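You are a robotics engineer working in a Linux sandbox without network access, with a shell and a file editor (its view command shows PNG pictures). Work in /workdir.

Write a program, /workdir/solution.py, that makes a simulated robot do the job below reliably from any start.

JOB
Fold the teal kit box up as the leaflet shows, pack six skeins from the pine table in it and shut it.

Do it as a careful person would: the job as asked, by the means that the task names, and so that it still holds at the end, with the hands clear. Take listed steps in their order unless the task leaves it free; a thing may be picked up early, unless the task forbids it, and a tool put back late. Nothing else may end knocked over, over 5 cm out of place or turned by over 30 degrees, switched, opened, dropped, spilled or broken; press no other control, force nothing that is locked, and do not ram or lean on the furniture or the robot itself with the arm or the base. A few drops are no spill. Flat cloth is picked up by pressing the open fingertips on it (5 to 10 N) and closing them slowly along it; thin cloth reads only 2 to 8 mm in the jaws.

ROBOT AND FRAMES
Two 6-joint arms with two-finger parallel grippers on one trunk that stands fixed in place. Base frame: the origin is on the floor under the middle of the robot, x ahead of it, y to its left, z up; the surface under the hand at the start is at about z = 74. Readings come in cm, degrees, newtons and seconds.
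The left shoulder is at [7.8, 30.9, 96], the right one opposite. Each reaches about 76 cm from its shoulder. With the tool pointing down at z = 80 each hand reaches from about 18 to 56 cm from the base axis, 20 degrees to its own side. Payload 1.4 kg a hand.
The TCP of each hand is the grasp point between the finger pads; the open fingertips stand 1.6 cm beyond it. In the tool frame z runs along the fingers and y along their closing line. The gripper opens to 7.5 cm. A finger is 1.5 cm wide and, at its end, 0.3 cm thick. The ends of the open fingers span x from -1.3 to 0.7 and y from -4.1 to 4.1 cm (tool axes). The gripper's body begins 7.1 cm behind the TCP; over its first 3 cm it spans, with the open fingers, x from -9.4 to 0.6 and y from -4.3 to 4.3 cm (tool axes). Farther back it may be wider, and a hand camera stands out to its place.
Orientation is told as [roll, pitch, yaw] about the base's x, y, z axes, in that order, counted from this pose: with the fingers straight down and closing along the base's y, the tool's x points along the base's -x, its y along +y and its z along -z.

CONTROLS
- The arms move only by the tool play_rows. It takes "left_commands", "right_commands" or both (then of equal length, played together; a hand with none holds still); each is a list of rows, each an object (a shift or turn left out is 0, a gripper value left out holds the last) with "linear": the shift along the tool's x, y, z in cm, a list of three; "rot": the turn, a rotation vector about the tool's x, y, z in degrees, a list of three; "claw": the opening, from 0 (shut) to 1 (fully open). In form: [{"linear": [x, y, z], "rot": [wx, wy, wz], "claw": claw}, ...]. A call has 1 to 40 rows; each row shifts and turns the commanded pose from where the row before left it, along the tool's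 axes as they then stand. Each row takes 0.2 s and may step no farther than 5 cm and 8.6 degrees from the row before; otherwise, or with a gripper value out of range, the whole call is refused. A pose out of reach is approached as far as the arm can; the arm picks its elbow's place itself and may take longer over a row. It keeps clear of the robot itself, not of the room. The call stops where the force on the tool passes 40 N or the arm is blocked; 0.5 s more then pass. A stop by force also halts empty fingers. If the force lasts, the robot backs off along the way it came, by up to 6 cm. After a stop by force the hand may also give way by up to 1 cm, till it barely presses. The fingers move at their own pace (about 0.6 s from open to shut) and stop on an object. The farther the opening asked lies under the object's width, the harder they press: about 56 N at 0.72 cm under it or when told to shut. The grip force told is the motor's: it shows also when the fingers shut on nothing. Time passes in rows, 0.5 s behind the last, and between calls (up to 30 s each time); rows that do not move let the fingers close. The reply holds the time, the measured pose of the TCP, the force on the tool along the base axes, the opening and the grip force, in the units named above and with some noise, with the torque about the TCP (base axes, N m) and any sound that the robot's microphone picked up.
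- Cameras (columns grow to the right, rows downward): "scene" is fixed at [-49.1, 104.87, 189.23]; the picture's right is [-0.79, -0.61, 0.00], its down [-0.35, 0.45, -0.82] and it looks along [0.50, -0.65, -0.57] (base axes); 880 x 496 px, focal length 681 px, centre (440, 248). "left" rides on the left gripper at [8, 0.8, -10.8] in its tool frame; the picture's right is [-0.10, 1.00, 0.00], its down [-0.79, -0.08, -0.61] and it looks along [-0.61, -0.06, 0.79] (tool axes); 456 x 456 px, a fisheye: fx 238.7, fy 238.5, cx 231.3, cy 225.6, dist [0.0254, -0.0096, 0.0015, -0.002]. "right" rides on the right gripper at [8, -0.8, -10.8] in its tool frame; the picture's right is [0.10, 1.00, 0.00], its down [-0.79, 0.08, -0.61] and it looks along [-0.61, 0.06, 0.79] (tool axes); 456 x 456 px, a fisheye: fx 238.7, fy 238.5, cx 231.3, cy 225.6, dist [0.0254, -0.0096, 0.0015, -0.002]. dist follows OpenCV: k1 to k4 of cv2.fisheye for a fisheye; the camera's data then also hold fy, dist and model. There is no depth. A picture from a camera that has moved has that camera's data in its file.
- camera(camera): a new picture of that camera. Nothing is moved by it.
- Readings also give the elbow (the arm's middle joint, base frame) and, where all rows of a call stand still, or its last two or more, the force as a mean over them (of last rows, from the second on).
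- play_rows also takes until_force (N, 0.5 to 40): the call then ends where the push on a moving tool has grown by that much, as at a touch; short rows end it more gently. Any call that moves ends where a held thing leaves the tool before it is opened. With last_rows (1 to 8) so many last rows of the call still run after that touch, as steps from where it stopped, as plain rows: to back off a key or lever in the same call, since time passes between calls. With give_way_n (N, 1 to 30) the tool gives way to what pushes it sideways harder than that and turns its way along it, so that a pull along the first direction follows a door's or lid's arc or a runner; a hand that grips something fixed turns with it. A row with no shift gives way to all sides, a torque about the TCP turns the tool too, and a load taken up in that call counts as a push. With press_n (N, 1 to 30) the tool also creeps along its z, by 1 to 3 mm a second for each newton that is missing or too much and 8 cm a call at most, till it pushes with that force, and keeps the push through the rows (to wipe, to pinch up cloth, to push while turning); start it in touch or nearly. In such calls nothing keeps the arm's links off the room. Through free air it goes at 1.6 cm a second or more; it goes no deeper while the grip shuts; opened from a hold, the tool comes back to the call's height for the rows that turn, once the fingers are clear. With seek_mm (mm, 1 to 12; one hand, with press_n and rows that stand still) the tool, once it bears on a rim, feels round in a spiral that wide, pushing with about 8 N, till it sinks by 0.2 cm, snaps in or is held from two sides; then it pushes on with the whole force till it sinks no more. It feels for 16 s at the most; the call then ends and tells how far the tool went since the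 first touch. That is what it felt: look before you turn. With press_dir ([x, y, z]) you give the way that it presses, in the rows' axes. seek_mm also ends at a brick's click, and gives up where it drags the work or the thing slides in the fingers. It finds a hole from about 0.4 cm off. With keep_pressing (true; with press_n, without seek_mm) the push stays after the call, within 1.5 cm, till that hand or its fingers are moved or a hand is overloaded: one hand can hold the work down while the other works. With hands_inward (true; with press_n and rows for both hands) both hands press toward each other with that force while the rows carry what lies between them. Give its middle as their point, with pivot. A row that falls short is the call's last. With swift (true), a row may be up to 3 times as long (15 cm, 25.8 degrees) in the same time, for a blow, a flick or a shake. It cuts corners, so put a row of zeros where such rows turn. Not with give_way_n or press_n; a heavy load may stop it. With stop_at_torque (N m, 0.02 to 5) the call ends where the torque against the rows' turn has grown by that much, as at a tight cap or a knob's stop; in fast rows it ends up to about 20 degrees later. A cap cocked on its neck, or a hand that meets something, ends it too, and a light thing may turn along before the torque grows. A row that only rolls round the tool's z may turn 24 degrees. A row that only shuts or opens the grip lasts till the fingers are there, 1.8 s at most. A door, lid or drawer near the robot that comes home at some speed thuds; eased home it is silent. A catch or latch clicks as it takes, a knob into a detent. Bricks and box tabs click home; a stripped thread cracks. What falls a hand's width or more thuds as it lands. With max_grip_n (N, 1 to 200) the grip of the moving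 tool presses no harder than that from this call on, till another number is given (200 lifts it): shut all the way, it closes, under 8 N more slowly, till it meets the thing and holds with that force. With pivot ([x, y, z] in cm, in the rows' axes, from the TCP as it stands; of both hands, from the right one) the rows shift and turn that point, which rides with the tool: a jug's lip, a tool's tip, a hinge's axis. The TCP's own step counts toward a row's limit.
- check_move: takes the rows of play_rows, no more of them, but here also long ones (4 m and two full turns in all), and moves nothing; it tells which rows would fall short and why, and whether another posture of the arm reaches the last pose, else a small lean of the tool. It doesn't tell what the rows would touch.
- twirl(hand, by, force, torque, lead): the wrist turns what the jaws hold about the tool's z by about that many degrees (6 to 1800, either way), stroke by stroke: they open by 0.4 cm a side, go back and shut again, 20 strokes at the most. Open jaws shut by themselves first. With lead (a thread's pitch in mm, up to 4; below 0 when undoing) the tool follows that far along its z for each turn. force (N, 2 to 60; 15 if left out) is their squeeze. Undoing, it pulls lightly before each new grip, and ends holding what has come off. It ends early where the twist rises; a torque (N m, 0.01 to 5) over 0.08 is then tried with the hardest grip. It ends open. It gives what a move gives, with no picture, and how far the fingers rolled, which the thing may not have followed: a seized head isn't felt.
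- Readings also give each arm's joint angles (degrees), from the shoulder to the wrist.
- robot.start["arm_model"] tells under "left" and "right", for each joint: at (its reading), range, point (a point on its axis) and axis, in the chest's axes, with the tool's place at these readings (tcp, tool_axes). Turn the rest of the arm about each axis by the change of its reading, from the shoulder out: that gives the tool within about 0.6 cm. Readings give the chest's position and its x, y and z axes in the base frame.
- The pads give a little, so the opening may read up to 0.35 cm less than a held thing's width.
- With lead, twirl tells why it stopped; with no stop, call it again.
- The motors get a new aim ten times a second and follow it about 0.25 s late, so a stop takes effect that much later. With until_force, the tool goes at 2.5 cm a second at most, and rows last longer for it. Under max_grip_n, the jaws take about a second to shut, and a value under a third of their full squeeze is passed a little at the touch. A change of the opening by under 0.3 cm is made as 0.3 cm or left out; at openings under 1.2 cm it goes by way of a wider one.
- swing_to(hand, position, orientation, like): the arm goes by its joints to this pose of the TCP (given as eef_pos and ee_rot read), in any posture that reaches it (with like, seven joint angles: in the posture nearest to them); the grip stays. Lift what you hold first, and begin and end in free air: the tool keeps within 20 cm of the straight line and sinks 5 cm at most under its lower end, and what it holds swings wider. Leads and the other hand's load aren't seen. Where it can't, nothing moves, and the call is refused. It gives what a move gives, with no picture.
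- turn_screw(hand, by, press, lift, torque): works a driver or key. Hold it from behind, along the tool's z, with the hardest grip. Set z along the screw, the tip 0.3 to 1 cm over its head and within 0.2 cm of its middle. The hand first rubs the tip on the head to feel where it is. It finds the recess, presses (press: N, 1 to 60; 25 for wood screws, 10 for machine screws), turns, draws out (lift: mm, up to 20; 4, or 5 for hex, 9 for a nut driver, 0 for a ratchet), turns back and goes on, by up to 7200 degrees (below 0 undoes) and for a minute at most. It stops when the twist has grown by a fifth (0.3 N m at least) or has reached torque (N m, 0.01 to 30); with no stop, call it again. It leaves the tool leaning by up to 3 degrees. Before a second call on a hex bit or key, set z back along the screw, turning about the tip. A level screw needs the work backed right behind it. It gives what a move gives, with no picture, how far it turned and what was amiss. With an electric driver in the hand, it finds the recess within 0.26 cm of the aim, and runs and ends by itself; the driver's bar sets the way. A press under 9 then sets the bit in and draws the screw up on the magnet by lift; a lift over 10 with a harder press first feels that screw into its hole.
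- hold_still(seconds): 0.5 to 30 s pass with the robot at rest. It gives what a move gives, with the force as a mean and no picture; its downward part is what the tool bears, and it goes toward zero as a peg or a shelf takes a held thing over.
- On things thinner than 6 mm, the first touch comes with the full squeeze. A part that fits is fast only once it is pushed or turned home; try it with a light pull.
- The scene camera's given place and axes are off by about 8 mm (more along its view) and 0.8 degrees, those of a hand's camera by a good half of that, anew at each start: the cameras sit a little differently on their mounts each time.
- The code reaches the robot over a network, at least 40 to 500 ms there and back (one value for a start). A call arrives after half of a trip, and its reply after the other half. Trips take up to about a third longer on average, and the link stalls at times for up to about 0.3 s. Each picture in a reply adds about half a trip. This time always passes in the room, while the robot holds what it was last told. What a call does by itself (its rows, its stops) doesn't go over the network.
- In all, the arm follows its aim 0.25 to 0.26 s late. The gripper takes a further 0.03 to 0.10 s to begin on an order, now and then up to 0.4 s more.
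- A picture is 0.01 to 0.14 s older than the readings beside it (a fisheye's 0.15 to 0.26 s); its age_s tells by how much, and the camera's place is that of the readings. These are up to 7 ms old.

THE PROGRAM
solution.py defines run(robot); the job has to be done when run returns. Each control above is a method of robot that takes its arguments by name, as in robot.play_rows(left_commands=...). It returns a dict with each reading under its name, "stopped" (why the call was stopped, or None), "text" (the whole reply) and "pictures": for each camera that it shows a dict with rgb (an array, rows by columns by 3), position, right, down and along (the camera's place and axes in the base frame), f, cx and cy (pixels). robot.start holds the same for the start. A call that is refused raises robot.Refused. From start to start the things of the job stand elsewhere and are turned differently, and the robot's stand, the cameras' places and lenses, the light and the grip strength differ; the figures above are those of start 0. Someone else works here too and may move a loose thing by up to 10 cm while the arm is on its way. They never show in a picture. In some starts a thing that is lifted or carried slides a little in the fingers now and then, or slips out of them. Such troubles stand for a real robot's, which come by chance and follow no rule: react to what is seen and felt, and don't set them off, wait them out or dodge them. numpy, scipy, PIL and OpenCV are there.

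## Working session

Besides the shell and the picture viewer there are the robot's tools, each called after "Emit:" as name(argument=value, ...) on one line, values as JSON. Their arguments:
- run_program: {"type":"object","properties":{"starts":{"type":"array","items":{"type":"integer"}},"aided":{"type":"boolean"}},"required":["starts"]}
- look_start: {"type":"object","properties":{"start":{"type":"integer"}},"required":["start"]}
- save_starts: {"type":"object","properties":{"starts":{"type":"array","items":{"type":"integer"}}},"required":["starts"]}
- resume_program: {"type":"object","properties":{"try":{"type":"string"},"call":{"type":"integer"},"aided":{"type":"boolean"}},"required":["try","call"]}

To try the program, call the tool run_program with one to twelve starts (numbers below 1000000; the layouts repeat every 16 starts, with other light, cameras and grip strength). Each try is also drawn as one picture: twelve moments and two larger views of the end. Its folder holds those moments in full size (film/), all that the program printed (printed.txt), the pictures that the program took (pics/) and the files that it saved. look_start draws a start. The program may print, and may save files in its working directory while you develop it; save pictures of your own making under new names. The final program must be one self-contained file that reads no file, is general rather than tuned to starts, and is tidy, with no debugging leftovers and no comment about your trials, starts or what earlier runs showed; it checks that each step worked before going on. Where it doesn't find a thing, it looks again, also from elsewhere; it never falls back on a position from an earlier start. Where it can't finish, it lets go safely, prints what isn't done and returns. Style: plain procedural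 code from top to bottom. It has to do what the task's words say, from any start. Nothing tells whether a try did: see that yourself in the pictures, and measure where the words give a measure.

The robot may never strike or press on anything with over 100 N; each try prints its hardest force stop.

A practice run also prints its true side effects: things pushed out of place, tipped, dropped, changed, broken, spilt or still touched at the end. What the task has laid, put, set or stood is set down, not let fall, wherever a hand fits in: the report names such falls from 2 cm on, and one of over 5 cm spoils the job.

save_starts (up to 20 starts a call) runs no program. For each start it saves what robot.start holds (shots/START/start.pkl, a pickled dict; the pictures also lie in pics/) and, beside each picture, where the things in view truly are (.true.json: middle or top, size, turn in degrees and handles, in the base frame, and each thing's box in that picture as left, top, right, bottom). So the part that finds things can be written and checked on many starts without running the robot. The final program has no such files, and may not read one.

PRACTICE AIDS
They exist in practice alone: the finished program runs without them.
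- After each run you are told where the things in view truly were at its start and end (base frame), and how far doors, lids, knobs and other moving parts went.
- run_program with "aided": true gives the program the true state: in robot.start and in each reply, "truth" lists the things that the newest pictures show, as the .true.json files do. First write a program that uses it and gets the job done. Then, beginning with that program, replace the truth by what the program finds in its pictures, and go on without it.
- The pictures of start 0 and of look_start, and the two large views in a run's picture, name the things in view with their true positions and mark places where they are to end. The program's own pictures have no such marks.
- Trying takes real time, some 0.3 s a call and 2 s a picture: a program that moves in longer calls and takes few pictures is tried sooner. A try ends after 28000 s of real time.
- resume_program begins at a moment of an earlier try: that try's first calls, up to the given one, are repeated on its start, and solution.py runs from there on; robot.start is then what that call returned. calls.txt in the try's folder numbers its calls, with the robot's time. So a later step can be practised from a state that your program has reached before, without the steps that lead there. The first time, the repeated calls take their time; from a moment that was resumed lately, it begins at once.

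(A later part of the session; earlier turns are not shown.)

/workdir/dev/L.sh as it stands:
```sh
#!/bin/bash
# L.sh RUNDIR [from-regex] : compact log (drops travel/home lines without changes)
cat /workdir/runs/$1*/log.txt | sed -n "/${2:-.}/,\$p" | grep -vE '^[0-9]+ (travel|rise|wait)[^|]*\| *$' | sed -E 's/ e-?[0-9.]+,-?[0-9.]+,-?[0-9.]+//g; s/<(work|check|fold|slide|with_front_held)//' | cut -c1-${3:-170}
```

```bash
cd /workdir; for s in 7 8 10 12 15 16; do echo "== $s"; dev/L.sh 073_start$s 'MARK pack' 190 | grep -E 'close_lid:15(8[4-9]|9[0-9])|press_lid|TEXT|LOOK.*back=|MARK|rise' | sed -E 's/close_lid:15//; s/<close(_lid)?//; s/press_lid:15/P/' ; done
```

```text
== 7
MARK pack call 713 time 1218.4 | sR=89 beR=89 feR=90 sL=89 feL=90 beL=90 back=42 front=90 rim=79 inner=100 wR=95 wL=94 flap=54
723 84 L 2.60,1.59,15.81 F-2,0,1 o7.4 | box 34.5,0.0,74.3,-1.0,1.0 lid=20 back=91
724 85 L 1.75,1.62,16.07 F-0,0,1 o3.1 | box 34.5,0.0,74.1,-1.0,0.0 flap=55 lid=25 back=91
725 86 L 2.47,1.66,14.02 F1,0,-4 o3.7 | flap=90 lid=27
726 88 R -6.45,6.83,5.86 F0,0,1 o2.0 | inner=100
727 89 R 9.03,-0.65,3.29 F0,0,1 o0.0 | 
728 90 R 7.19,-1.03,2.81 F-1,-0,-0 o0.0 | 
729 93 L 0.08,1.71,11.66 F2,1,-3 o4.4 R 7.08,-1.09,2.92 F-2,0,0 o0.0 | box 34.4,0.1,74.1,-1.0,0.0 flap=89 lid=48
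730 93 L -1.34,2.26,8.75 F4,1,-1 o4.7 R 6.71,-1.11,3.16 F-4,-0,0 o0.0 | box 34.1,0.5,74.1,-4.0,0.0 flap=90 lid=67
731 93 L -1.46,2.35,8.03 F5,1,-2 o4.7 R 6.68,-1.11,3.19 F-5,0,0 o0.0 | back=89 lid=73
732 93 L -1.33,2.39,7.30 F5,-0,-4 o5.1 R 6.76,-1.08,3.18 F-5,-0,0 o0.0 | box 34.0,0.5,74.2,-5.0,0.0 back=86 flap=92 lid=80
733 93 L -1.03,2.35,6.75 F4,0,-2 o5.0 R 6.69,-1.05,3.20 F-4,-0,-0 o0.0 | box 33.9,0.6,74.2,-5.0,0.0 flap=109 lid=85 inner=100
734 93 L -0.90,2.28,6.69 F3,-1,-5 o5.3 R 6.74,-1.03,3.15 F-3,-0,0 o0.0 | box 33.9,0.6,74.1,-5.0,0.0 
735 94 L -1.14,2.27,5.89 F-1,-1,-7 o5.3 R 6.77,-0.99,3.05 F-1,0,0 o0.0 | box 33.8,0.6,74.1,-5.0,0.0 back=87 flap=105 lid=88
736 95 L 1.11,2.03,7.41 F-3,-3,-7 o5.5 R 7.85,-1.12,2.98 F-1,1,1 o0.0 | box 34.2,0.5,76.4,-5.0,19.0 lid=90
737 P63 L -1.00,2.01,4.96 F-1,-0,-1 o7.5 | box 33.6,0.6,74.1,-1.0,0.0 back=89 lid=93 flap=87 beR=91
739 P67 L -1.20,1.49,6.20 F-0,-0,1 o7.5 | back=88 lid=95 flap=85 beR=89
740 97 R 9.23,11.92,8.09 F1,1,1 o0.0 | wL=92
   LOOK#100 L inspect:770 True 33.4,0.6,-0.6 true 33.6,0.6,74.1,-1.0,0.0 back=83.8(87.6) lid=94.6(94.8) fit 125/0.73/0.00/0.14
MARK shut call 750 time 1296.7 | sR=89 beR=89 feR=90 sL=89 feL=90 beL=90 back=88 front=90 rim=79 inner=100 wR=93 wL=92 lid=95 flap=85
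== 8
MARK pack call 771 time 1475.3 | sR=89 beR=90 feR=89 sL=89 beL=90 feL=90 back=44 front=90 inner=100 rim=79 wL=96 wR=95 flap=54
781 84 L 2.69,1.63,15.57 F-2,0,1 o7.5 | box 34.3,0.2,74.3,1.0,1.0 feR=90 lid=21 back=91
782 85 L 1.85,1.60,16.02 F-0,-0,0 o3.1 | box 34.3,0.2,74.2,1.0,0.0 lid=25 back=90
783 86 L 2.55,1.63,13.86 F2,-0,-4 o3.8 | box 34.3,0.2,74.1,1.0,0.0 flap=89 lid=28
784 88 R -6.39,6.93,5.68 F0,-0,0 o2.0 | rim=78 inner=101
785 89 R 9.07,-0.55,3.22 F-0,1,1 o0.0 | lid=28
786 90 R 7.41,-1.01,3.00 F-1,-0,0 o0.0 | 
787 93 L 0.10,1.80,11.84 F2,0,-3 o4.1 R 7.16,-0.99,3.18 F-3,0,1 o0.0 | box 34.2,0.3,74.1,0.0,0.0 flap=88 lid=47
788 93 L -1.29,2.64,8.80 F4,0,-1 o4.8 R 6.69,-0.96,3.32 F-3,-0,0 o0.0 | box 33.8,0.8,74.1,-4.0,0.0 flap=90 lid=66
789 93 L -1.50,2.80,8.02 F5,-1,-3 o4.8 R 6.61,-0.97,3.35 F-4,-0,0 o0.0 | box 33.7,0.8,74.1,-5.0,0.0 flap=91 rim=79 lid=72 inner=100
790 93 L -1.23,2.70,7.76 F7,-2,-6 o5.1 R 6.75,-0.96,3.31 F-5,-0,0 o0.0 | back=87 flap=93 rim=82 lid=76 inner=98
   TEXT ['heard: click, click']
791 93 L -1.06,2.72,6.79 F4,-1,-3 o5.0 R 6.73,-0.95,3.31 F-5,-0,0 o0.0 | box 33.7,0.9,74.1,-5.0,0.0 flap=107 lid=85
792 93 L -0.99,2.61,6.77 F4,-2,-7 o5.3 R 6.85,-0.96,3.32 F-3,-0,0 o0.0 | box 33.7,0.9,74.2,-5.0,0.0 rim=82 inner=97
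793 94 L -1.11,2.56,5.91 F-1,-2,-8 o5.3 R 6.95,-1.01,3.27 F-1,-0,0 o0.0 | box 33.6,0.9,74.1,-5.0,0.0 flap=102 lid=87
794 95 L -1.94,2.74,4.84 F-1,-0,-1 o5.6 R 7.33,-1.12,3.24 F-0,0,1 o0.0 | box 32.9,1.0,74.1,-2.0,0.0 back=90 lid=93 flap=87 beR=93
795 P63 L -1.63,2.54,4.78 F-0,-2,-2 o7.5 | box 33.3,0.9,74.1,-2.0,0.0 back=88 flap=84 lid=95 beR=90
797 P67 L -1.56,1.83,5.94 F-0,0,2 o7.5 | 
798 97 R 9.40,12.17,8.00 F-0,-0,-0 o0.0 | wL=95
   LOOK#108 L inspect:770 True 33.1,0.8,-1.9 true 33.3,0.9,74.1,-2.0,0.0 back=84.3(87.5) lid=94.6(95.4) fit 124/0.71/0.00/0.15
MARK shut call 808 time 1562.7 | sR=90 beR=90 feR=90 sL=90 beL=90 feL=90 back=88 front=90 inner=97 rim=82 wL=95 lid=95 wR=94 flap=84
== 10
MARK pack call 745 time 1352.6 | sR=90 beR=89 feR=90 sL=89 feL=90 beL=89 back=43 front=90 inner=101 rim=78 wL=96 wR=91 flap=54
755 84 L 2.66,1.66,16.12 F-2,-1,-1 o7.5 | box 34.5,1.3,74.3,-1.0,1.0 lid=19 back=91
756 85 L 1.80,1.54,16.09 F-0,0,0 o3.1 | box 34.5,1.3,74.1,-1.0,0.0 flap=56 lid=24 back=90
757 86 L 2.52,1.53,14.06 F1,0,-3 o4.0 | flap=88 lid=26
758 88 R -6.49,6.88,5.66 F-0,1,2 o2.0 | inner=101
759 89 R 9.00,-0.59,3.47 F-0,1,1 o0.0 | flap=89 beR=90 beL=90
   TEXT ['the right forearm leant on something, up to 5 N']
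760 90 R 7.31,-0.92,2.92 F-2,-0,-0 o0.0 | 
761 93 L 0.06,1.72,11.76 F2,0,-3 o4.3 R 7.12,-1.01,3.06 F-2,-0,0 o0.0 | box 34.5,1.3,74.1,-2.0,0.0 flap=92 lid=46
762 93 L -1.32,2.35,8.84 F4,0,-2 o4.6 R 6.81,-1.10,3.22 F-4,0,1 o0.0 | box 34.3,1.7,74.1,-4.0,0.0 flap=96 lid=65
763 93 L -1.58,2.78,7.72 F5,-1,-3 o4.9 R 6.55,-1.08,3.20 F-4,0,1 o0.0 | box 34.0,1.9,74.1,-6.0,0.0 back=90 lid=72
764 93 L -1.49,2.76,7.31 F6,-1,-5 o4.9 R 6.68,-1.06,3.20 F-5,0,1 o0.0 | box 34.0,2.0,74.1,-6.0,0.0 back=87 rim=81 lid=78 inner=98
   TEXT ['heard: click, click']
765 93 L -1.26,2.70,6.42 F3,0,-1 o4.9 R 6.67,-1.05,3.20 F-5,0,1 o0.0 | box 34.0,1.9,74.1,-6.0,0.0 flap=110 rim=82 lid=86 inner=97
766 93 L -1.12,2.65,6.44 F3,-1,-5 o5.3 R 6.75,-1.08,3.20 F-3,0,1 o0.0 | box 34.0,1.9,74.2,-6.0,0.0 
767 94 L -1.35,2.57,5.63 F-1,-1,-7 o5.3 R 6.84,-1.02,3.32 F-0,0,0 o0.0 | box 33.8,2.0,74.1,-6.0,0.0 flap=104 lid=88
768 95 L -1.84,2.59,4.94 F-1,0,1 o5.6 R 7.41,-1.30,3.46 F-0,0,0 o0.0 | box 33.9,1.9,74.1,-5.0,0.0 back=88 lid=94 flap=86
769 P63 L -1.62,2.27,4.70 F-0,-1,-2 o7.5 | box 34.2,1.9,74.1,-5.0,0.0 flap=84 lid=95
771 P67 L -1.39,1.70,6.14 F-0,-0,-0 o7.5 | 
772 97 R 9.14,12.24,7.92 F-0,0,-0 o0.0 | 
   LOOK#99 L inspect:770 True 34.0,1.9,-4.9 true 34.2,1.9,74.1,-5.0,0.0 back=83.7(87.5) lid=94.7(95.4) fit 124/0.59/0.00/0.14
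MARK shut call 782 time 1435.6 | sR=90 beR=90 feR=90 sL=90 feL=90 beL=90 back=88 front=90 inner=97 rim=82 wL=95 lid=95 wR=91 flap=84
== 12
MARK pack call 762 time 1251.0 | sL=89 feL=90 beL=89 sR=90 beR=89 feR=89 back=42 front=90 inner=101 rim=78 wL=94 wR=93 flap=55
772 84 L 2.48,1.61,15.58 F-2,0,2 o7.5 | box 34.4,0.9,74.2,0.0,0.0 lid=23 back=91
773 85 L 1.77,1.68,15.84 F-0,0,1 o3.1 | box 34.4,0.9,74.2,1.0,0.0 flap=56 lid=26
774 86 L 2.42,1.62,13.92 F2,0,-2 o3.7 | box 34.4,0.9,74.1,1.0,0.0 flap=88 lid=28
775 88 R -6.34,6.85,5.77 F0,-0,-0 o2.0 | inner=101
776 89 R 9.03,-0.51,3.29 F-0,1,1 o0.0 | beR=90 beL=90
777 90 R 7.32,-0.96,2.91 F-2,0,0 o0.0 | 
778 93 L 0.14,1.80,11.74 F2,1,-2 o4.4 R 7.10,-1.01,3.08 F-3,0,1 o0.0 | box 34.3,0.9,74.1,0.0,0.0 flap=90 lid=47
779 93 L -1.20,2.49,8.95 F4,0,-2 o4.7 R 6.66,-0.97,3.33 F-4,-0,0 o0.0 | box 33.8,1.3,74.1,-4.0,0.0 flap=94 lid=64
780 93 L -1.35,2.51,8.10 F4,1,-1 o4.7 R 6.65,-1.00,3.34 F-5,-0,0 o0.0 | back=90 flap=95 lid=71
781 93 L -1.33,2.77,7.07 F4,0,-1 o5.1 R 6.60,-1.00,3.38 F-4,-0,0 o0.0 | box 33.7,1.5,74.1,-5.0,0.0 back=88 flap=96 lid=79
782 93 L -0.95,2.71,6.68 F2,1,0 o5.0 R 6.63,-1.01,3.37 F-4,-0,0 o0.0 | back=87 flap=111 lid=84 inner=100
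783 93 L -0.85,2.59,6.63 F3,-1,-5 o5.3 R 6.74,-0.99,3.42 F-2,-1,-0 o0.0 | box 33.7,1.5,74.2,-5.0,0.0 back=87 flap=110
784 94 L -0.99,2.49,5.91 F-1,-1,-7 o5.4 R 6.88,-1.02,3.40 F-0,-0,-0 o0.0 | box 33.6,1.5,74.1,-5.0,0.0 flap=103 lid=87
785 95 L 1.02,2.23,7.31 F-3,-4,-9 o5.3 R 8.05,-1.44,3.33 F-1,1,1 o0.0 | box 34.0,1.4,76.3,-5.0,18.0 lid=90
786 P63 L -1.47,2.03,4.79 F-0,-0,-1 o7.5 | box 34.0,1.2,74.1,0.0,0.0 back=89 flap=86 lid=94
787 wait:603<P66 L -1.51,2.02,4.78 F-0,-0,-0 o7.5 R 7.70,-1.32,3.37 F-0,0,1 o0.0 | flap=85 lid=95
788 P67 L -1.38,1.66,5.96 F-0,0,2 o7.5 | back=88
789 97 R 9.50,12.04,7.90 F-0,0,0 o0.0 | wL=93
   LOOK#109 L inspect:770 True 33.7,1.2,-0.2 true 34.0,1.2,74.1,0.0,0.0 back=83.5(87.9) lid=95.2(94.9) fit 116/0.67/0.00/0.14
MARK shut call 799 time 1328.8 | sL=90 feL=90 beL=90 sR=90 beR=90 feR=89 back=88 front=90 inner=100 rim=78 wL=93 lid=95 wR=90 flap=85
== 15
MARK pack call 736 time 1279.9 | sL=90 beL=89 feL=90 sR=90 beR=90 feR=90 back=44 front=90 inner=100 rim=79 wL=92 wR=93 flap=54
746 84 L 2.85,1.63,15.60 F-2,-0,1 o7.5 | lid=20 back=91
747 85 L 1.80,1.60,16.07 F-0,-0,-0 o3.1 | box 34.2,0.1,74.2,0.0,0.0 flap=55 lid=24
748 86 L 2.49,1.66,14.05 F2,-0,-5 o3.7 | box 34.2,0.1,74.1,0.0,0.0 flap=88 lid=27 back=90
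749 88 R -6.44,6.94,5.62 F-0,1,1 o2.0 | inner=101
750 89 R 9.09,-0.51,3.22 F-0,0,1 o0.0 | box 34.3,0.1,74.1,0.0,0.0 
751 90 R 7.31,-0.87,2.94 F-1,-1,-0 o0.0 | box 34.2,0.2,74.1,0.0,0.0 
752 93 L 0.02,1.75,11.75 F2,1,-3 o4.4 R 7.07,-0.93,3.13 F-2,-1,0 o0.0 | lid=47 beL=90
753 93 L -1.29,2.50,8.86 F4,0,-1 o4.7 R 6.77,-1.02,3.28 F-4,-0,0 o0.0 | box 33.9,0.7,74.1,-3.0,0.0 flap=92 lid=66
754 93 L -1.47,2.85,7.89 F6,-1,-3 o5.0 R 6.63,-1.04,3.32 F-4,-0,0 o0.0 | box 33.8,0.8,74.1,-4.0,0.0 flap=92 lid=71
755 93 L -1.32,2.83,7.23 F5,-1,-4 o5.0 R 6.80,-1.07,3.26 F-5,-0,0 o0.0 | box 33.8,0.9,74.1,-5.0,0.0 back=86 flap=95 rim=80 lid=80 inner=100
756 93 L -1.13,2.76,6.73 F5,-1,-3 o5.0 R 6.79,-1.06,3.26 F-5,-0,0 o0.0 | flap=108 rim=80 lid=85 inner=99
757 93 L -1.01,2.65,6.73 F5,-2,-7 o5.3 R 6.87,-1.01,3.24 F-3,-0,0 o0.0 | box 33.8,0.9,74.2,-5.0,0.0 
758 94 L -1.16,2.58,5.89 F0,-2,-9 o5.3 R 6.96,-1.01,3.44 F-0,-1,-0 o0.0 | box 33.7,0.8,74.1,-5.0,0.0 flap=103 lid=87
759 95 L 1.06,2.20,7.33 F-3,-4,-9 o5.5 R 8.05,-1.26,3.21 F-1,1,1 o0.0 | box 34.1,0.8,76.3,-4.0,19.0 back=87 flap=102 lid=90
760 P63 L -1.17,2.17,4.87 F-1,-1,-1 o7.5 | box 33.4,0.7,74.1,0.0,0.0 back=88 lid=95 flap=85
762 P67 L -1.29,1.74,5.95 F-1,-0,1 o7.5 | 
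763 97 R 9.41,12.06,7.88 F0,-0,-0 o0.0 | wL=90
   LOOK#98 L inspect:770 True 33.3,0.6,-0.3 true 33.4,0.7,74.1,0.0,0.0 back=84.1(87.7) lid=94.5(95.2) fit 182/0.86/0.00/0.14
MARK shut call 773 time 1360.5 | sL=90 beL=90 feL=90 sR=90 beR=90 feR=90 back=88 front=90 inner=99 rim=80 wL=90 lid=95 wR=92 flap=85
== 16
MARK pack call 763 time 1336.1 | sL=90 beL=89 feL=90 sR=90 feR=90 beR=90 back=43 front=90 inner=100 rim=79 wR=95 wL=94 flap=54
773 84 L 2.76,1.83,15.69 F-2,-0,0 o7.3 | box 34.1,0.1,74.2,2.0,0.0 lid=20 back=91
774 85 L 1.87,1.67,16.07 F-0,-0,1 o3.1 | flap=56 sR=89 lid=24
775 86 L 2.56,1.63,13.85 F1,0,-4 o3.6 | box 34.1,0.1,74.1,2.0,0.0 flap=94 lid=27
776 88 R -6.34,6.81,5.69 F-0,1,2 o2.0 | flap=92 inner=101
777 89 R 9.10,-0.50,3.37 F0,-0,0 o0.0 | beL=90
778 90 R 7.23,-0.95,2.98 F-1,-0,0 o0.0 | box 34.1,0.1,74.1,3.0,0.0 
779 93 L 0.18,1.76,11.83 F2,1,-3 o4.2 R 7.07,-1.04,3.32 F-2,-0,0 o0.0 | box 34.0,0.2,74.1,2.0,0.0 flap=91 lid=46
780 93 L -1.17,2.30,8.99 F4,1,-1 o4.5 R 6.86,-1.09,3.48 F-4,-0,0 o0.0 | box 33.8,0.5,74.1,0.0,0.0 flap=93 lid=65
781 93 L -1.46,2.85,7.81 F5,0,-1 o4.9 R 6.54,-1.08,3.51 F-4,-0,0 o0.0 | box 33.6,0.8,74.1,-3.0,0.0 flap=95 lid=71
782 93 L -1.29,2.85,7.15 F5,-0,-4 o4.9 R 6.59,-1.07,3.51 F-4,-0,0 o0.0 | box 33.5,0.8,74.1,-3.0,0.0 back=88 flap=100 lid=78
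783 93 L -1.09,2.81,6.57 F4,-0,-3 o4.9 R 6.60,-1.06,3.50 F-4,-0,0 o0.0 | box 33.5,0.8,74.1,-4.0,0.0 flap=112 lid=83
784 93 L -0.96,2.76,6.54 F4,-1,-7 o5.3 R 6.79,-1.07,3.66 F-2,-1,-0 o0.0 | box 33.5,0.8,74.2,-4.0,0.0 back=86 flap=110 lid=84 inner=100
785 94 L -1.00,2.82,6.15 F0,-2,-11 o5.4 R 6.90,-1.20,3.69 F0,-0,-0 o0.0 | box 33.4,0.8,74.1,-3.0,0.0 flap=103 rim=80
786 95 L -1.08,2.69,6.08 F-2,-2,-6 o5.6 R 7.27,-1.32,3.57 F0,0,-0 o0.0 | box 33.5,0.8,74.1,-3.0,0.0 lid=85 flap=91
787 P63 L -0.87,2.68,5.99 F-0,-3,-8 o7.5 | 
788 P63 L -0.92,2.70,5.93 F-1,-2,-8 o7.5 | 
789 P63 L -0.91,2.74,5.90 F-1,-2,-9 o7.5 | box 33.5,0.7,74.1,-3.0,0.0 
790 P63 L -1.07,2.79,5.17 F-1,-2,-8 o7.5 | box 33.5,0.8,74.1,-3.0,0.0 flap=88 lid=91
791 wait:603<P66 L -1.08,2.79,5.15 F-1,-1,-7 o7.5 R 7.28,-1.33,3.59 F0,0,-0 o0.0 | back=87
792 P67 L -1.23,1.77,6.03 F-0,-1,-0 o7.5 | box 33.4,0.7,74.1,-3.0,0.0 
793 97 R 9.37,12.09,7.88 F-0,-0,-1 o0.0 | 
   LOOK#102 L inspect:770 True 33.2,0.7,-3.3 true 33.4,0.7,74.1,-3.0,0.0 back=83.3(87.0) lid=94.8(91.0) fit 78/0.59/0.00/0.15
MARK shut call 803 time 1420.3 | sL=90 beL=90 feL=90 sR=89 feR=90 beR=90 back=87 front=90 inner=100 rim=80 wR=95 wL=94 lid=91 flap=88
```

```bash
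cd /workdir; dev/L.sh 073_start13 'MARK fold_front_ears' 190 | head -50; for s in 7 8 9 10 11 12 14 15 16; do dev/L.sh 073_start$s 'MARK fold_front_ears' 150 | sed '/MARK start_front/q' | grep -E 'tip_box:11(6[2-9]|7)' | sed -n '2,5p' | cut -d' ' -f2- | sed 's/<start_front//'; done
```

```text
MARK fold_front_ears call 217 time 366.4 | sR=90 beR=-42 feR=89 sL=91 beL=-42 feL=89
   LOOK#32 R confirm_place:988<tip_box True 40.0,-0.2,-0.0 true 40.2,0.0,74.2,-1.0,0.0 fit 126/0.59/0.02/0.12
220 tip_box:1156 R 1.40,9.76,1.81 F0,0,2 o4.0 | 
221 tip_box:1157 R 1.41,9.80,1.83 F0,0,2 o0.7 | 
222 grip:595<tip_box:1158 R 1.41,9.81,1.80 F0,0,2 o0.2 | box 40.3,0.1,74.2,-1.0,0.0 
223 tip_box:1160 R -2.96,11.00,5.55 F-0,0,1 o0.0 | box 36.0,-0.9,74.2,-3.0,0.0 sR=84 rim=1
   TEXT ['stopped in row 9 (right hand): the held thing left the tool; the commanded pose is now the measured one']
224 tip_box:1160 L -8.39,27.11,18.94 F0,-0,2 o7.5 R -2.93,10.89,5.62 F-0,-0,0 o0.0 | 
226 tip_box:1162 R 1.49,9.85,2.01 F0,0,1 o0.0 | 
227 grip:595<tip_box:1163 R 1.49,9.81,2.01 F0,0,2 o4.0 | box 36.1,-1.9,74.2,-4.0,0.0 beR=-40 sR=82
   LOOK#33 R inspect:770ed True 36.1,-2.0,-3.6 true 36.1,-1.9,74.2,-4.0,0.0 front=2.5(0.0?) fit 159/0.73/0.01/0.14
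   LOOK#34 R confirm_place:988<tip_box True 35.9,-2.8,-3.4 true 36.1,-1.9,74.2,-4.0,0.0 fit 117/0.65/0.01/0.11
237 tip_box:1156 R 1.36,9.66,1.91 F0,0,2 o4.0 | 
238 tip_box:1157 R 1.12,9.86,1.76 F1,0,2 o0.6 | box 36.1,-1.7,74.2,-4.0,0.0 sR=85
239 grip:595<tip_box:1158 R 1.13,9.82,1.77 F0,0,1 o0.2 | box 36.1,-1.8,74.2,-4.0,0.0 sR=90
240 tip_box:1160 R 0.23,8.69,5.63 F4,1,-1 o0.2 | box 34.7,-0.8,77.4,1.0,28.0 feR=88 back=-1 front=28 inner=1
242 tip_box:1162 R 1.97,9.59,2.29 F-1,0,0 o0.2 | box 36.6,-1.7,75.1,-4.0,7.0 sR=89 back=6 front=13
243 grip:595<tip_box:1163 R 1.93,9.60,2.30 F-0,0,0 o4.0 | box 36.5,-1.7,74.2,-4.0,0.0 back=-0 front=11
   LOOK#35 R inspect:770ed True 36.6,-1.8,-3.5 true 36.5,-1.7,74.2,-4.0,0.0 front=15.0(11.4) fit 208/0.95/0.00/0.13
MARK start_front call 250 time 428.2 | sR=89 beR=-40 feR=88 sL=91 beL=-42 feL=89 rim=1 front=11 inner=1
   LOOK#36 R confirm_place:988<hold_floor True 36.4,-1.8,-3.7 true 36.5,-1.7,74.2,-4.0,0.0 fit 166/0.90/0.00/0.11
253 hold_floor:1038 R 5.43,3.04,1.28 F0,-0,0 o0.0 | 
254 hold_floor:1039 R 5.34,3.09,0.14 F0,-0,-1 o0.0 | box 36.5,-1.7,74.1,-4.0,0.0 
255 hold_floor:1040 R 5.33,3.46,-0.43 F1,-1,-24 o0.0 | 
   LOOK#37 L confirm_place:988<lift_front True 36.2,-1.8,-3.2 true 36.5,-1.7,74.1,-4.0,0.0 fit 109/0.79/0.00/0.12
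258 lift_front:1190 L -17.51,5.50,4.77 F2,-0,-10 o3.0 | 
   TEXT ["left hand out of reach, approached as far as the arm can: row 2 (row 2: the arm would meet the robot's body; short by 1.2 cm and 2.0 degrees)"]
   BACKOFF Mishap('a hand fell short')
264 rise:610<back_off:826 R 2.57,4.31,9.09 F7,7,53 o1.2 | box 36.2,-2.2,74.1,-4.0,0.0 
   LOOK#38 R inspect:770 True 36.3,-2.3,-3.7 true 36.2,-2.2,74.1,-4.0,0.0 front=14.9(11.4) fit 211/0.95/0.00/0.13
   LOOK#39 R confirm_place:988<hold_floor True 36.1,-2.3,-3.9 true 36.2,-2.2,74.1,-4.0,0.0 fit 168/0.91/0.00/0.11
273 hold_floor:1038 R 5.40,2.82,1.25 F0,1,1 o0.0 | 
274 hold_floor:1039 R 5.39,2.97,0.14 F0,0,-2 o0.0 | 
275 hold_floor:1040 R 5.32,3.18,-0.40 F1,-0,-23 o0.0 | 
   LOOK#40 L confirm_place:988<lift_front True 35.9,-2.3,-3.6 true 36.2,-2.2,74.1,-4.0,0.0 fit 111/0.79/0.00/0.12
278 lift_front:1190 L -17.26,5.55,4.88 F2,-0,-10 o3.0 | 
   TEXT ["left hand out of reach, approached as far as the arm can: row 2 (row 2: the arm would meet the robot's body; short by 1.1 cm and 1.0 degrees)"]
   BACKOFF Mishap('a hand fell short')
284 rise:610<back_off:826 R 2.81,4.16,9.07 F7,7,52 o1.2 | box 35.7,-2.9,74.2,-4.0,0.0 
   LOOK#41 R inspect:770 True 35.8,-3.0,-3.7 true 35.7,-2.9,74.2,-4.0,0.0 front=14.8(11.4) fit 204/0.94/0.00/0.13
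   LOOK#42 R confirm_place:988<hold_floor True 35.6,-3.0,-3.9 true 35.7,-2.9,74.2,-4.0,0.0 fit 163/0.89/0.00/0.11
293 hold_floor:1038 R 5.31,2.88,1.24 F0,0,1 o0.0 | 
294 hold_floor:1039 R 5.22,2.95,0.14 F0,0,-1 o0.0 | box 35.7,-2.9,74.1,-4.0,0.0 
295 hold_floor:1040 R 5.15,3.13,-0.40 F1,-0,-22 o0.0 | 
   LOOK#43 L confirm_place:988<lift_front True 35.5,-3.0,-3.3 true 35.7,-2.9,74.1,-4.0,0.0 fit 112/0.79/0.00/0.12
298 lift_front:1190 L -17.53,5.61,6.15 F2,-1,-14 o3.0 | 
   TEXT ["left hand out of reach, approached as far as the arm can: row 2 (row 2: the arm would meet the robot's body; short by 2.7 cm and 3.0 degrees)"]
   BACKOFF Mishap('a hand fell short')
304 rise:610<back_off:826 R 2.98,4.13,9.57 F6,7,51 o1.2 | box 35.4,-3.4,74.2,-3.0,0.0 
   LOOK#44 R inspect:770 True 35.5,-3.5,-2.4 true 35.4,-3.4,74.2,-3.0,0.0 front=14.9(11.3) fit 204/0.94/0.00/0.13
grip:595<tip_box:1163 R 1.52,9.94,2.18 F-0,-0,-0 o4.0 | box 40.6,-0.1,74.2,0.0,0.0 
grip:595<tip_box:1163 R 1.44,9.83,2.02 F0,-0,-0 o4.0 | box 40.5,-4.0,74.2,0.0,0.0 
grip:595<tip_box:1163 R 1.44,9.91,2.15 F0,0,1 o4.0 | box 40.1,-5.3,74.2,0.0,0.0 
grip:595<tip_box:1163 L 1.49,9.75,1.93 F0,0,1 o4.0 | box 40.6,1.9,74.2,-1.0,0.0 
grip:595<tip_box:1163 L 1.54,9.77,1.95 F-0,0,1 o4.0 | box 40.5,4.8,74.2,0.0,0.0 
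grip:595<tip_box:1163 R 1.39,9.86,1.94 F0,0,2 o4.0 | box 40.8,-4.4,74.2,0.0,0.0 back=-0
grip:595<tip_box:1163 R 1.48,9.80,2.02 F0,0,0 o4.0 | 
grip:595<tip_box:1163 L 1.46,9.74,2.03 F0,0,1 o4.0 | 
grip:595<tip_box:1163 R 1.57,9.80,1.92 F0,-0,0 o4.0 | box 40.6,-4.5,74.2,0.0,0.0 back=-0
```

```bash
cd /workdir
ls runs | tail -15; cat runs/073_start13/printed.txt | tail -5; ls runs/073_start13 | head -30
```

```text
072_start2
072_start3
072_start4
072_start5
072_start6
073_start10
073_start11
073_start12
073_start13
073_start14
073_start15
073_start16
073_start7
073_start8
073_start9
GAVE UP GiveUp('the inner wall is not locked')
calls.txt
film
film.png
log.txt
pics
printed.txt
shots.pkl
solution.py
state_failed_lock_front.pkl
state_fold_front_ears.pkl
state_fold_sides.pkl
state_get_ready.pkl
state_start_front.pkl
track.pkl
```

```bash
cd /workdir; for s in 7 8 9 10 11 12 15 16; do echo == $s; dev/L.sh 073_start$s 'MARK fold_front_ears' 150 | sed '/MARK lock_front/q' | grep -E 'LOOK.*front=|press_tabs|TEXT' | sed -E 's/box [-0-9.,]+ //; s/press_tabs:12//; s/grip:595</g/; s/wait:603</w/; s/ R [0-9][^|]*o0.0 \|/ |/; s/ L [0-9][^|]*o0.0 / /' | grep -v '| *$' | head -11; done
```

```text
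== 7
   LOOK#32 R inspect:770ed True 40.5,-0.2,0.1 true 40.6,-0.1,74.2,0.0,0.0 front=22.4(21.1) fit 180/0.84/0.00/0.13
242 24 L -7.10,5.34,1.14 F-0,-0,-6 o2.7 | inner=56 rim=98
243 29 L -6.70,5.45,1.07 F-1,-0,2 o1.6 | inner=91 front=89 rim=78
244 g30 L -7.02,5.49,1.10 F-1,-0,1 o0.9 | inner=109 front=90 rim=71
249 g35 L -6.63,5.40,0.97 F-0,-0,-17 o0.9 | inner=107 rim=74
250 36 L -6.58,5.42,0.90 F-0,-0,-18 o0.9 | inner=103 rim=78
251 w37 L -6.58,5.42,0.89 F-0,-0,-18 o0.9 | inner=102 rim=79
252 38 L -7.23,5.47,1.27 F-0,-0,-0 o2.9 | inner=100
255 g30 L -7.09,5.63,0.36 F-0,-0,1 o0.9 | inner=101 rim=79
261 36 L -6.70,5.62,0.17 F-0,-0,-16 o0.9 | inner=100
262 w37 L -6.70,5.62,0.17 F-0,-0,-16 o0.9 | rim=80
== 8
   LOOK#34 R inspect:770ed True 40.4,-4.1,-0.2 true 40.5,-4.0,74.2,0.0,0.0 front=23.2(21.1) fit 183/0.87/0.00/0.13
263 24 L -7.12,5.38,1.24 F-0,-0,-6 o2.7 | inner=55
264 29 L -6.71,5.52,1.29 F-1,-0,1 o1.5 | back=1 inner=97 front=89 rim=74
265 g30 L -7.04,5.55,1.13 F-1,0,2 o0.9 | back=0 inner=111 front=90 rim=69
269 34 L -6.65,5.49,0.89 F-0,-0,-15 o0.9 | inner=110 rim=70
273 38 L -7.18,5.43,1.32 F-0,0,0 o2.9 | inner=108
276 g30 L -7.10,5.78,0.36 F-0,-1,-1 o0.8 | inner=110
281 g35 L -6.67,5.79,0.08 F-0,-1,-17 o0.9 | inner=109 rim=71
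282 36 L -6.64,5.82,0.05 F-0,-1,-18 o0.9 | inner=108 rim=72
283 w37 L -6.64,5.82,0.04 F-0,-1,-18 o0.9 | inner=107 rim=73
284 38 L -7.10,5.42,0.45 F-0,-0,-1 o2.9 | inner=104 rim=75
== 9
   LOOK#56 R inspect:770ed False 39.8,-5.2,-0.6 true 40.1,-5.3,74.2,0.0,0.0 front=0.0(20.6) fit 126/0.74/0.00/0.14
   LOOK#57 R inspect:770ed True 39.9,-5.2,-0.3 true 40.1,-5.3,74.2,0.0,0.0 front=20.6(20.6) fit 114/0.76/0.00/0.13
352 24 L -6.88,5.41,1.03 F-1,0,-4 o2.9 | inner=54
353 29 L -6.51,5.53,1.04 F-2,-0,1 o1.7 | feL=90 inner=88 front=89 rim=79
354 g30 L -6.92,5.53,1.02 F-1,-0,1 o0.9 | inner=109 front=90 rim=71
359 g35 L -6.49,5.51,0.86 F0,-0,-17 o0.9 | inner=106 rim=74
360 36 L -6.53,5.47,0.85 F0,-0,-18 o0.9 | inner=105 rim=75
361 w37 L -6.52,5.48,0.82 F0,-0,-18 o0.9 | inner=104 rim=76
362 38 L -7.16,5.51,1.16 F-0,0,-0 o2.9 | inner=101 rim=78
365 g30 L -7.06,5.58,0.43 F-0,-0,1 o0.9 | rim=78
367 32 L -6.46,5.56,0.66 F-1,0,7 o0.9 | inner=102
== 10
   LOOK#33 L inspect:770ed True 40.5,2.0,-0.3 true 40.6,1.9,74.2,-1.0,0.0 front=21.9(21.3) fit 197/0.90/0.00/0.13
268 24 R -7.14,5.48,1.29 F-0,-0,-6 o2.7 | inner=54
269 29 R -6.77,5.60,1.29 F-1,-0,1 o1.6 | inner=91 front=89 rim=77
270 g30 R -7.03,5.64,1.35 F-0,-0,-0 o0.9 | inner=111 front=90 rim=69
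276 36 R -6.58,5.66,1.26 F-0,-0,-19 o0.9 | inner=110 rim=70
278 38 R -7.25,5.68,1.29 F-0,-0,1 o2.9 | inner=108
280 29 R -6.79,5.83,0.25 F-1,-1,-1 o1.8 | inner=99 front=89 rim=71
281 g30 R -7.10,5.90,0.28 F-0,-1,-2 o0.8 | front=90 inner=112 rim=69
286 g35 R -6.70,5.88,0.06 F-0,-0,-16 o0.9 | inner=109 rim=71
287 36 R -6.70,5.87,0.05 F-0,-0,-17 o0.9 | inner=109 rim=72
289 38 R -7.36,5.62,0.38 F-0,-0,1 o2.9 | inner=105 rim=74
== 11
   LOOK#40 L inspect:770ed True 40.3,4.9,-0.2 true 40.5,4.8,74.2,0.0,0.0 front=23.6(20.9) fit 210/0.95/0.00/0.13
314 24 R -7.26,5.57,1.19 F0,-0,-6 o2.8 | inner=54
315 29 R -6.97,5.70,1.26 F-1,-1,0 o1.5 | inner=97 front=90 rim=73
316 g30 R -7.16,5.77,1.28 F-0,-1,-0 o0.8 | inner=111 rim=69
321 g35 R -6.74,5.75,1.06 F0,-1,-18 o0.9 | inner=104 rim=76
322 36 R -6.75,5.75,1.02 F0,-1,-18 o0.9 | inner=102 rim=79
323 w37 R -6.76,5.75,0.98 F0,-1,-18 o0.9 | inner=100 rim=80
324 38 R -7.19,5.58,1.25 F-0,-0,-1 o2.9 | inner=99
   TEXT ['heard: click, click']
   LOOK#43 L inspect:770 True 40.4,4.9,0.1 true 40.5,4.8,74.2,0.0,0.0 front=88.5(89.5) fit 179/0.88/0.01/0.13
349 g30 R -7.30,6.39,0.31 F0,-1,-2 o0.8 | front=90 rim=81
== 12
   LOOK#37 R inspect:770ed True 40.6,-4.5,0.1 true 40.8,-4.4,74.2,0.0,0.0 front=23.2(21.6) fit 171/0.80/0.00/0.13
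273 24 L -7.01,5.59,0.79 F-0,-0,-5 o2.9 | inner=56
274 29 L -6.84,5.67,0.81 F-1,-1,-0 o1.4 | inner=101 front=89 rim=72
275 g30 L -7.05,5.70,0.80 F-0,-0,-0 o0.9 | front=90 inner=110 rim=70
280 g35 L -6.69,5.62,0.68 F-0,-0,-18 o0.9 | inner=106 rim=75
281 36 L -6.67,5.61,0.62 F0,-0,-19 o0.9 | inner=102 rim=78
282 w37 L -6.66,5.62,0.61 F0,-0,-18 o0.9 | inner=101 rim=80
283 38 L -7.02,5.47,0.98 F-0,-0,-1 o2.9 | inner=99
286 g30 L -7.14,5.53,0.69 F-0,0,1 o0.9 | inner=100 rim=80
   TEXT ['heard: click, click']
294 38 L -7.23,5.53,0.94 F-0,-0,-0 o2.9 | inner=99
== 15
   LOOK#32 L inspect:770ed True 40.3,0.5,0.2 true 40.4,0.5,74.2,0.0,0.0 front=22.1(21.3) fit 198/0.93/0.00/0.13
257 24 R -6.90,5.47,1.03 F-1,-0,-4 o3.0 | inner=54
258 29 R -6.55,5.63,1.05 F-1,-1,1 o1.7 | inner=91 front=89 rim=78
259 g30 R -6.88,5.68,1.08 F-1,-0,0 o0.9 | inner=110 front=90 rim=70
264 g35 R -6.48,5.63,0.95 F-0,-0,-17 o0.9 | inner=107 rim=73
265 36 R -6.44,5.66,0.92 F0,-1,-19 o0.9 | inner=105 rim=75
266 w37 R -6.45,5.64,0.91 F0,-1,-19 o0.9 | inner=104 rim=76
267 38 R -7.15,5.64,1.00 F-0,-0,1 o2.9 | inner=102
268 24 R -7.22,5.75,0.80 F-0,0,-2 o2.9 | rim=77
270 g30 R -7.06,5.59,0.67 F-0,0,2 o0.8 | inner=103 rim=78
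275 g35 R -6.64,5.54,0.52 F-0,0,-15 o0.9 | inner=102 rim=78
== 16
   LOOK#34 R inspect:770ed True 40.5,-4.6,-0.3 true 40.6,-4.5,74.2,0.0,0.0 front=21.8(21.3) fit 149/0.77/0.00/0.13
275 24 L -7.05,5.55,0.87 F-1,0,-4 o3.0 | inner=55 rim=97
276 29 L -6.86,5.52,0.77 F-1,-0,1 o1.6 | feL=90 inner=95 front=89 rim=75
277 g30 L -7.09,5.58,0.75 F-1,-0,1 o0.9 | front=90 inner=112 rim=68
282 g35 L -6.57,5.73,0.73 F-1,1,-17 o0.9 | inner=109 rim=71
283 36 L -6.57,5.72,0.71 F-1,0,-18 o0.9 | inner=108 rim=72
284 w37 L -6.57,5.72,0.69 F-1,0,-18 o0.9 | inner=106 rim=74
285 38 L -7.13,5.52,0.86 F-0,-0,1 o2.9 | inner=104 rim=75
288 g30 L -7.21,5.64,0.69 F0,-0,1 o0.9 | rim=76
293 g35 L -6.66,5.75,0.71 F-1,1,-17 o0.9 | rim=77
294 36 L -6.66,5.75,0.69 F-1,1,-18 o0.9 | inner=102 rim=78
```

```bash
cd /workdir; cat tmp/d1.py; cat dev/dry2.py; cat dev/base.py; grep -n "leant" runs/07[23]*/log.txt | cut -c1-160; sed -n '755,762p' runs/073_start10/calls.txt | cut -c1-200
```

```text
exec(open('/workdir/dev/base.py').read()); exec(open('/workdir/dev/dry2.py').read())
def opening(s): return .9
DRY.all=True
dry(34.5,0,back=44,flap=54); close_lid(1)
# exec after base.py : dry run of steps with limits and clearances
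from scipy.spatial import cKDTree
import traceback
def hand_spheres(gap):
    out = []
    for d in (0.15, 1, 2, 3, 4, 5.2, 6.5, 7.5):
        t = np.interp(d, [0, 2, 4, 5.5, 8], [.3, .7, 1.4, 2.6, 2.7]); w = np.interp(d, [0, 2, 4, 6, 7, 8], [1.4, 3, 5, 8.5, 10, 10])
        for x in np.linspace(.7 - t / 2, .7 - w + t / 2, 5):
            out += [(x, s * (gap / 2 + t / 2), 1.6 - d, t / 2, 0) for s in (1, -1)]
    out += [(x, y, -8.4, 1.3, 1) for x in np.linspace(-8.1, -.7, 5) for y in (-3, -1, 1, 3)]
    out += [(-4.4, 0, z, 3., 1) for z in (-11, -13, -15, -17, -19)]
    out += [(x, 0, -11.5, 1.2, 2) for x in (0, 2, 4, 6)] + [(9, 0, -12.2, 2.9, 2)]
    return np.array(out)
def spheres(s, q, gap):
    T, p, a = chain(s, q); T = frame(p=S.hand[s].shift) @ T; p = p + S.hand[s].shift
    H = hand_spheres(gap); H[:, :3] = apply(T, H[:, :3])
    w = apply(T, [-4.4, 0, 0]); w = w + T[:3, 2] * ((p[4] - w) @ T[:3, 2])
    c = lambda i: p[i] + a[i] * ((w - p[i]) @ a[i])
    out5 = a[4] * np.sign(a[4] @ (p[4] - w))
    more = [np.r_[w + out5 * d, 3.3, 3] for d in (0, 4, 6.5)] + [np.r_[c(3) + (c(2) - c(3)) * k, 3.8, 4] for k in np.linspace(0, 1, 8)]
    return np.r_[H, more]
PART = ['finger', 'body', 'cam', 'j5', 'fore']
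def panel_points(angles, skip=('floor',)):
    F = panel_frames(angles); out = []
    for n, (par, _, _, poly) in PANELS.items():
        if n in skip: continue
        poly = np.array(poly, np.float32); lo, hi = poly.min(0), poly.max(0)
        g = np.array([(x, y) for x in np.linspace(lo[0], hi[0], int((hi[0] - lo[0]) / .7) + 2) for y in np.linspace(lo[1], hi[1], int((hi[1] - lo[1]) / .7) + 2)
                      if cv2.pointPolygonTest(poly, (float(x), float(y)), True) > -.05])
        p = apply(F[INDEX[n]], np.c_[g, np.full(len(g), .125)])
        out.append(p[p[:, 2] > .6])
    return np.concatenate(out)
DRY = SimpleNamespace(rows=[], all=False, track={1: [], -1: []})
def play(paths, carrying=False):
    at = [f for f in traceback.extract_stack()[:-1] if f.name not in ('move', 'go', 'play', 'travel', 'rise', 'let_go', 'grip')][-1]
    m = dict(lim=(99,), hands=(99,), plat=(99,), tab=(99,), miss=(0,), ymax=(0,))
    for goals in zip(*paths.values()):
        for s, g in zip(paths, goals):
            h = S.hand[s]; h.goal = g; h.joints = joints_at(s, g.pose); h.X = spheres(s, h.joints, g.gap); DRY.track[s].append(h.X)
            D = inv(frame(p=h.shift) @ chain(s, h.joints)[0] @ TIP) @ g.pose
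            m['miss'] = max(m['miss'], (np.linalg.norm(rotvec(D[:3, :3])) + 10 * np.linalg.norm(D[:3, 3]),))
            q = h.joints - h.offset; lim = np.minimum(q - S.arm[s].range[:, 0], S.arm[s].range[:, 1] - q)
            m['lim'] = min(m['lim'], (lim.min(), f'j{lim.argmin() + 1}'))
            Y_ = h.X[h.X[:, 4] > 0]; z = Y_[:, 2] - Y_[:, 3] - TABLE; m['tab'] = min(m['tab'], (z.min(), PART[int(Y_[z.argmin(), 4])]))
            d = np.linalg.norm(np.maximum(np.abs(h.X[:, :3] - [0, 0, 87.5]) - [15, 38, 2.5], 0), axis=1) - h.X[:, 3]; m['plat'] = min(m['plat'], (d.min(), PART[int(h.X[d.argmin(), 4])]))
            low = h.X[h.X[:, 2] - h.X[:, 3] < 85]
            if s > 0 and len(low): m['ymax'] = max(m['ymax'], ((low[:, 1] + low[:, 3]).max(),))
        A, B = S.hand[1].X, S.hand[-1].X
        D = np.linalg.norm(A[:, None, :3] - B[None, :, :3], axis=2) - A[:, None, 3] - B[None, :, 3]; i, j = np.unravel_index(D.argmin(), D.shape)
        m['hands'] = min(m['hands'], (D.min(), PART[int(A[i, 4])] + '/' + PART[int(B[j, 4])]))
    bad = [k for k, lo in (('lim', 3), ('hands', 4), ('plat', 5), ('tab', 3.2)) if m[k][0] < lo] + ['miss'] * int(m['miss'][0] > 1) + ['ymax'] * int(m['ymax'][0] > 28)
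    if bad or DRY.all: print('  ', ''.join('RL'[s > 0] for s in paths), f'{at.name}:{at.lineno}', *[f'{k}={m[k][0]:.1f}{m[k][1] if len(m[k]) > 1 else ""}' for k in (m if DRY.all else bad)])
def call(control, **a): return dict(stopped=None)
def fingertip(s): return apply(inv(S.box) @ S.hand[s].goal.pose, Y * S.hand[s].goal.side) * [1, s, 1]
def opening(s): return S.hand[s].goal.gap
def settle(*a): pass
def look(*a): return True
def work(what, action, check, tries=3): action(); check()
def dry(x=40, y=0, **angles):
    load(0); S.box = S.place = on_table(x, y); S.angles = dict(angles); DRY.track = {1: [], -1: []}
    for s in HAND:
        h = S.hand[s]; h.offset = np.array([0, .7, -.7, -3.3, 0, 0]); h.shift = np.array([-1.5, 0, 0]); h.sent = np.eye(4)
        h.goal = waypoint(s, stance(-90, 0, 60), [-7, 27, 19], OPEN, axes=MIDDLE); h.joints = joints_at(s, h.goal.pose); h.X = spheres(s, h.joints, OPEN)
import pickle,sys,glob
import numpy as np
np.set_printoptions(precision=2,suppress=True,linewidth=200)
exec(open('/workdir/solution.py').read().split('# ================================================================== DEV')[0])
def load(k):
    class R: start=pickle.load(open(f'/workdir/shots/{k}/start.pkl','rb'))
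    begin(R); return R
runs/073_start10/log.txt:667:   TEXT ['the right forearm leant on something, up to 5 N']
755 1370.1 s play_rows
756 1371.4 s play_rows
757 1373.4 s play_rows
758 1375.4 s play_rows
759 1379.6 s play_rows
760 1381.0 s play_rows
761 1383.0 s play_rows
762 1384.6 s play_rows
```

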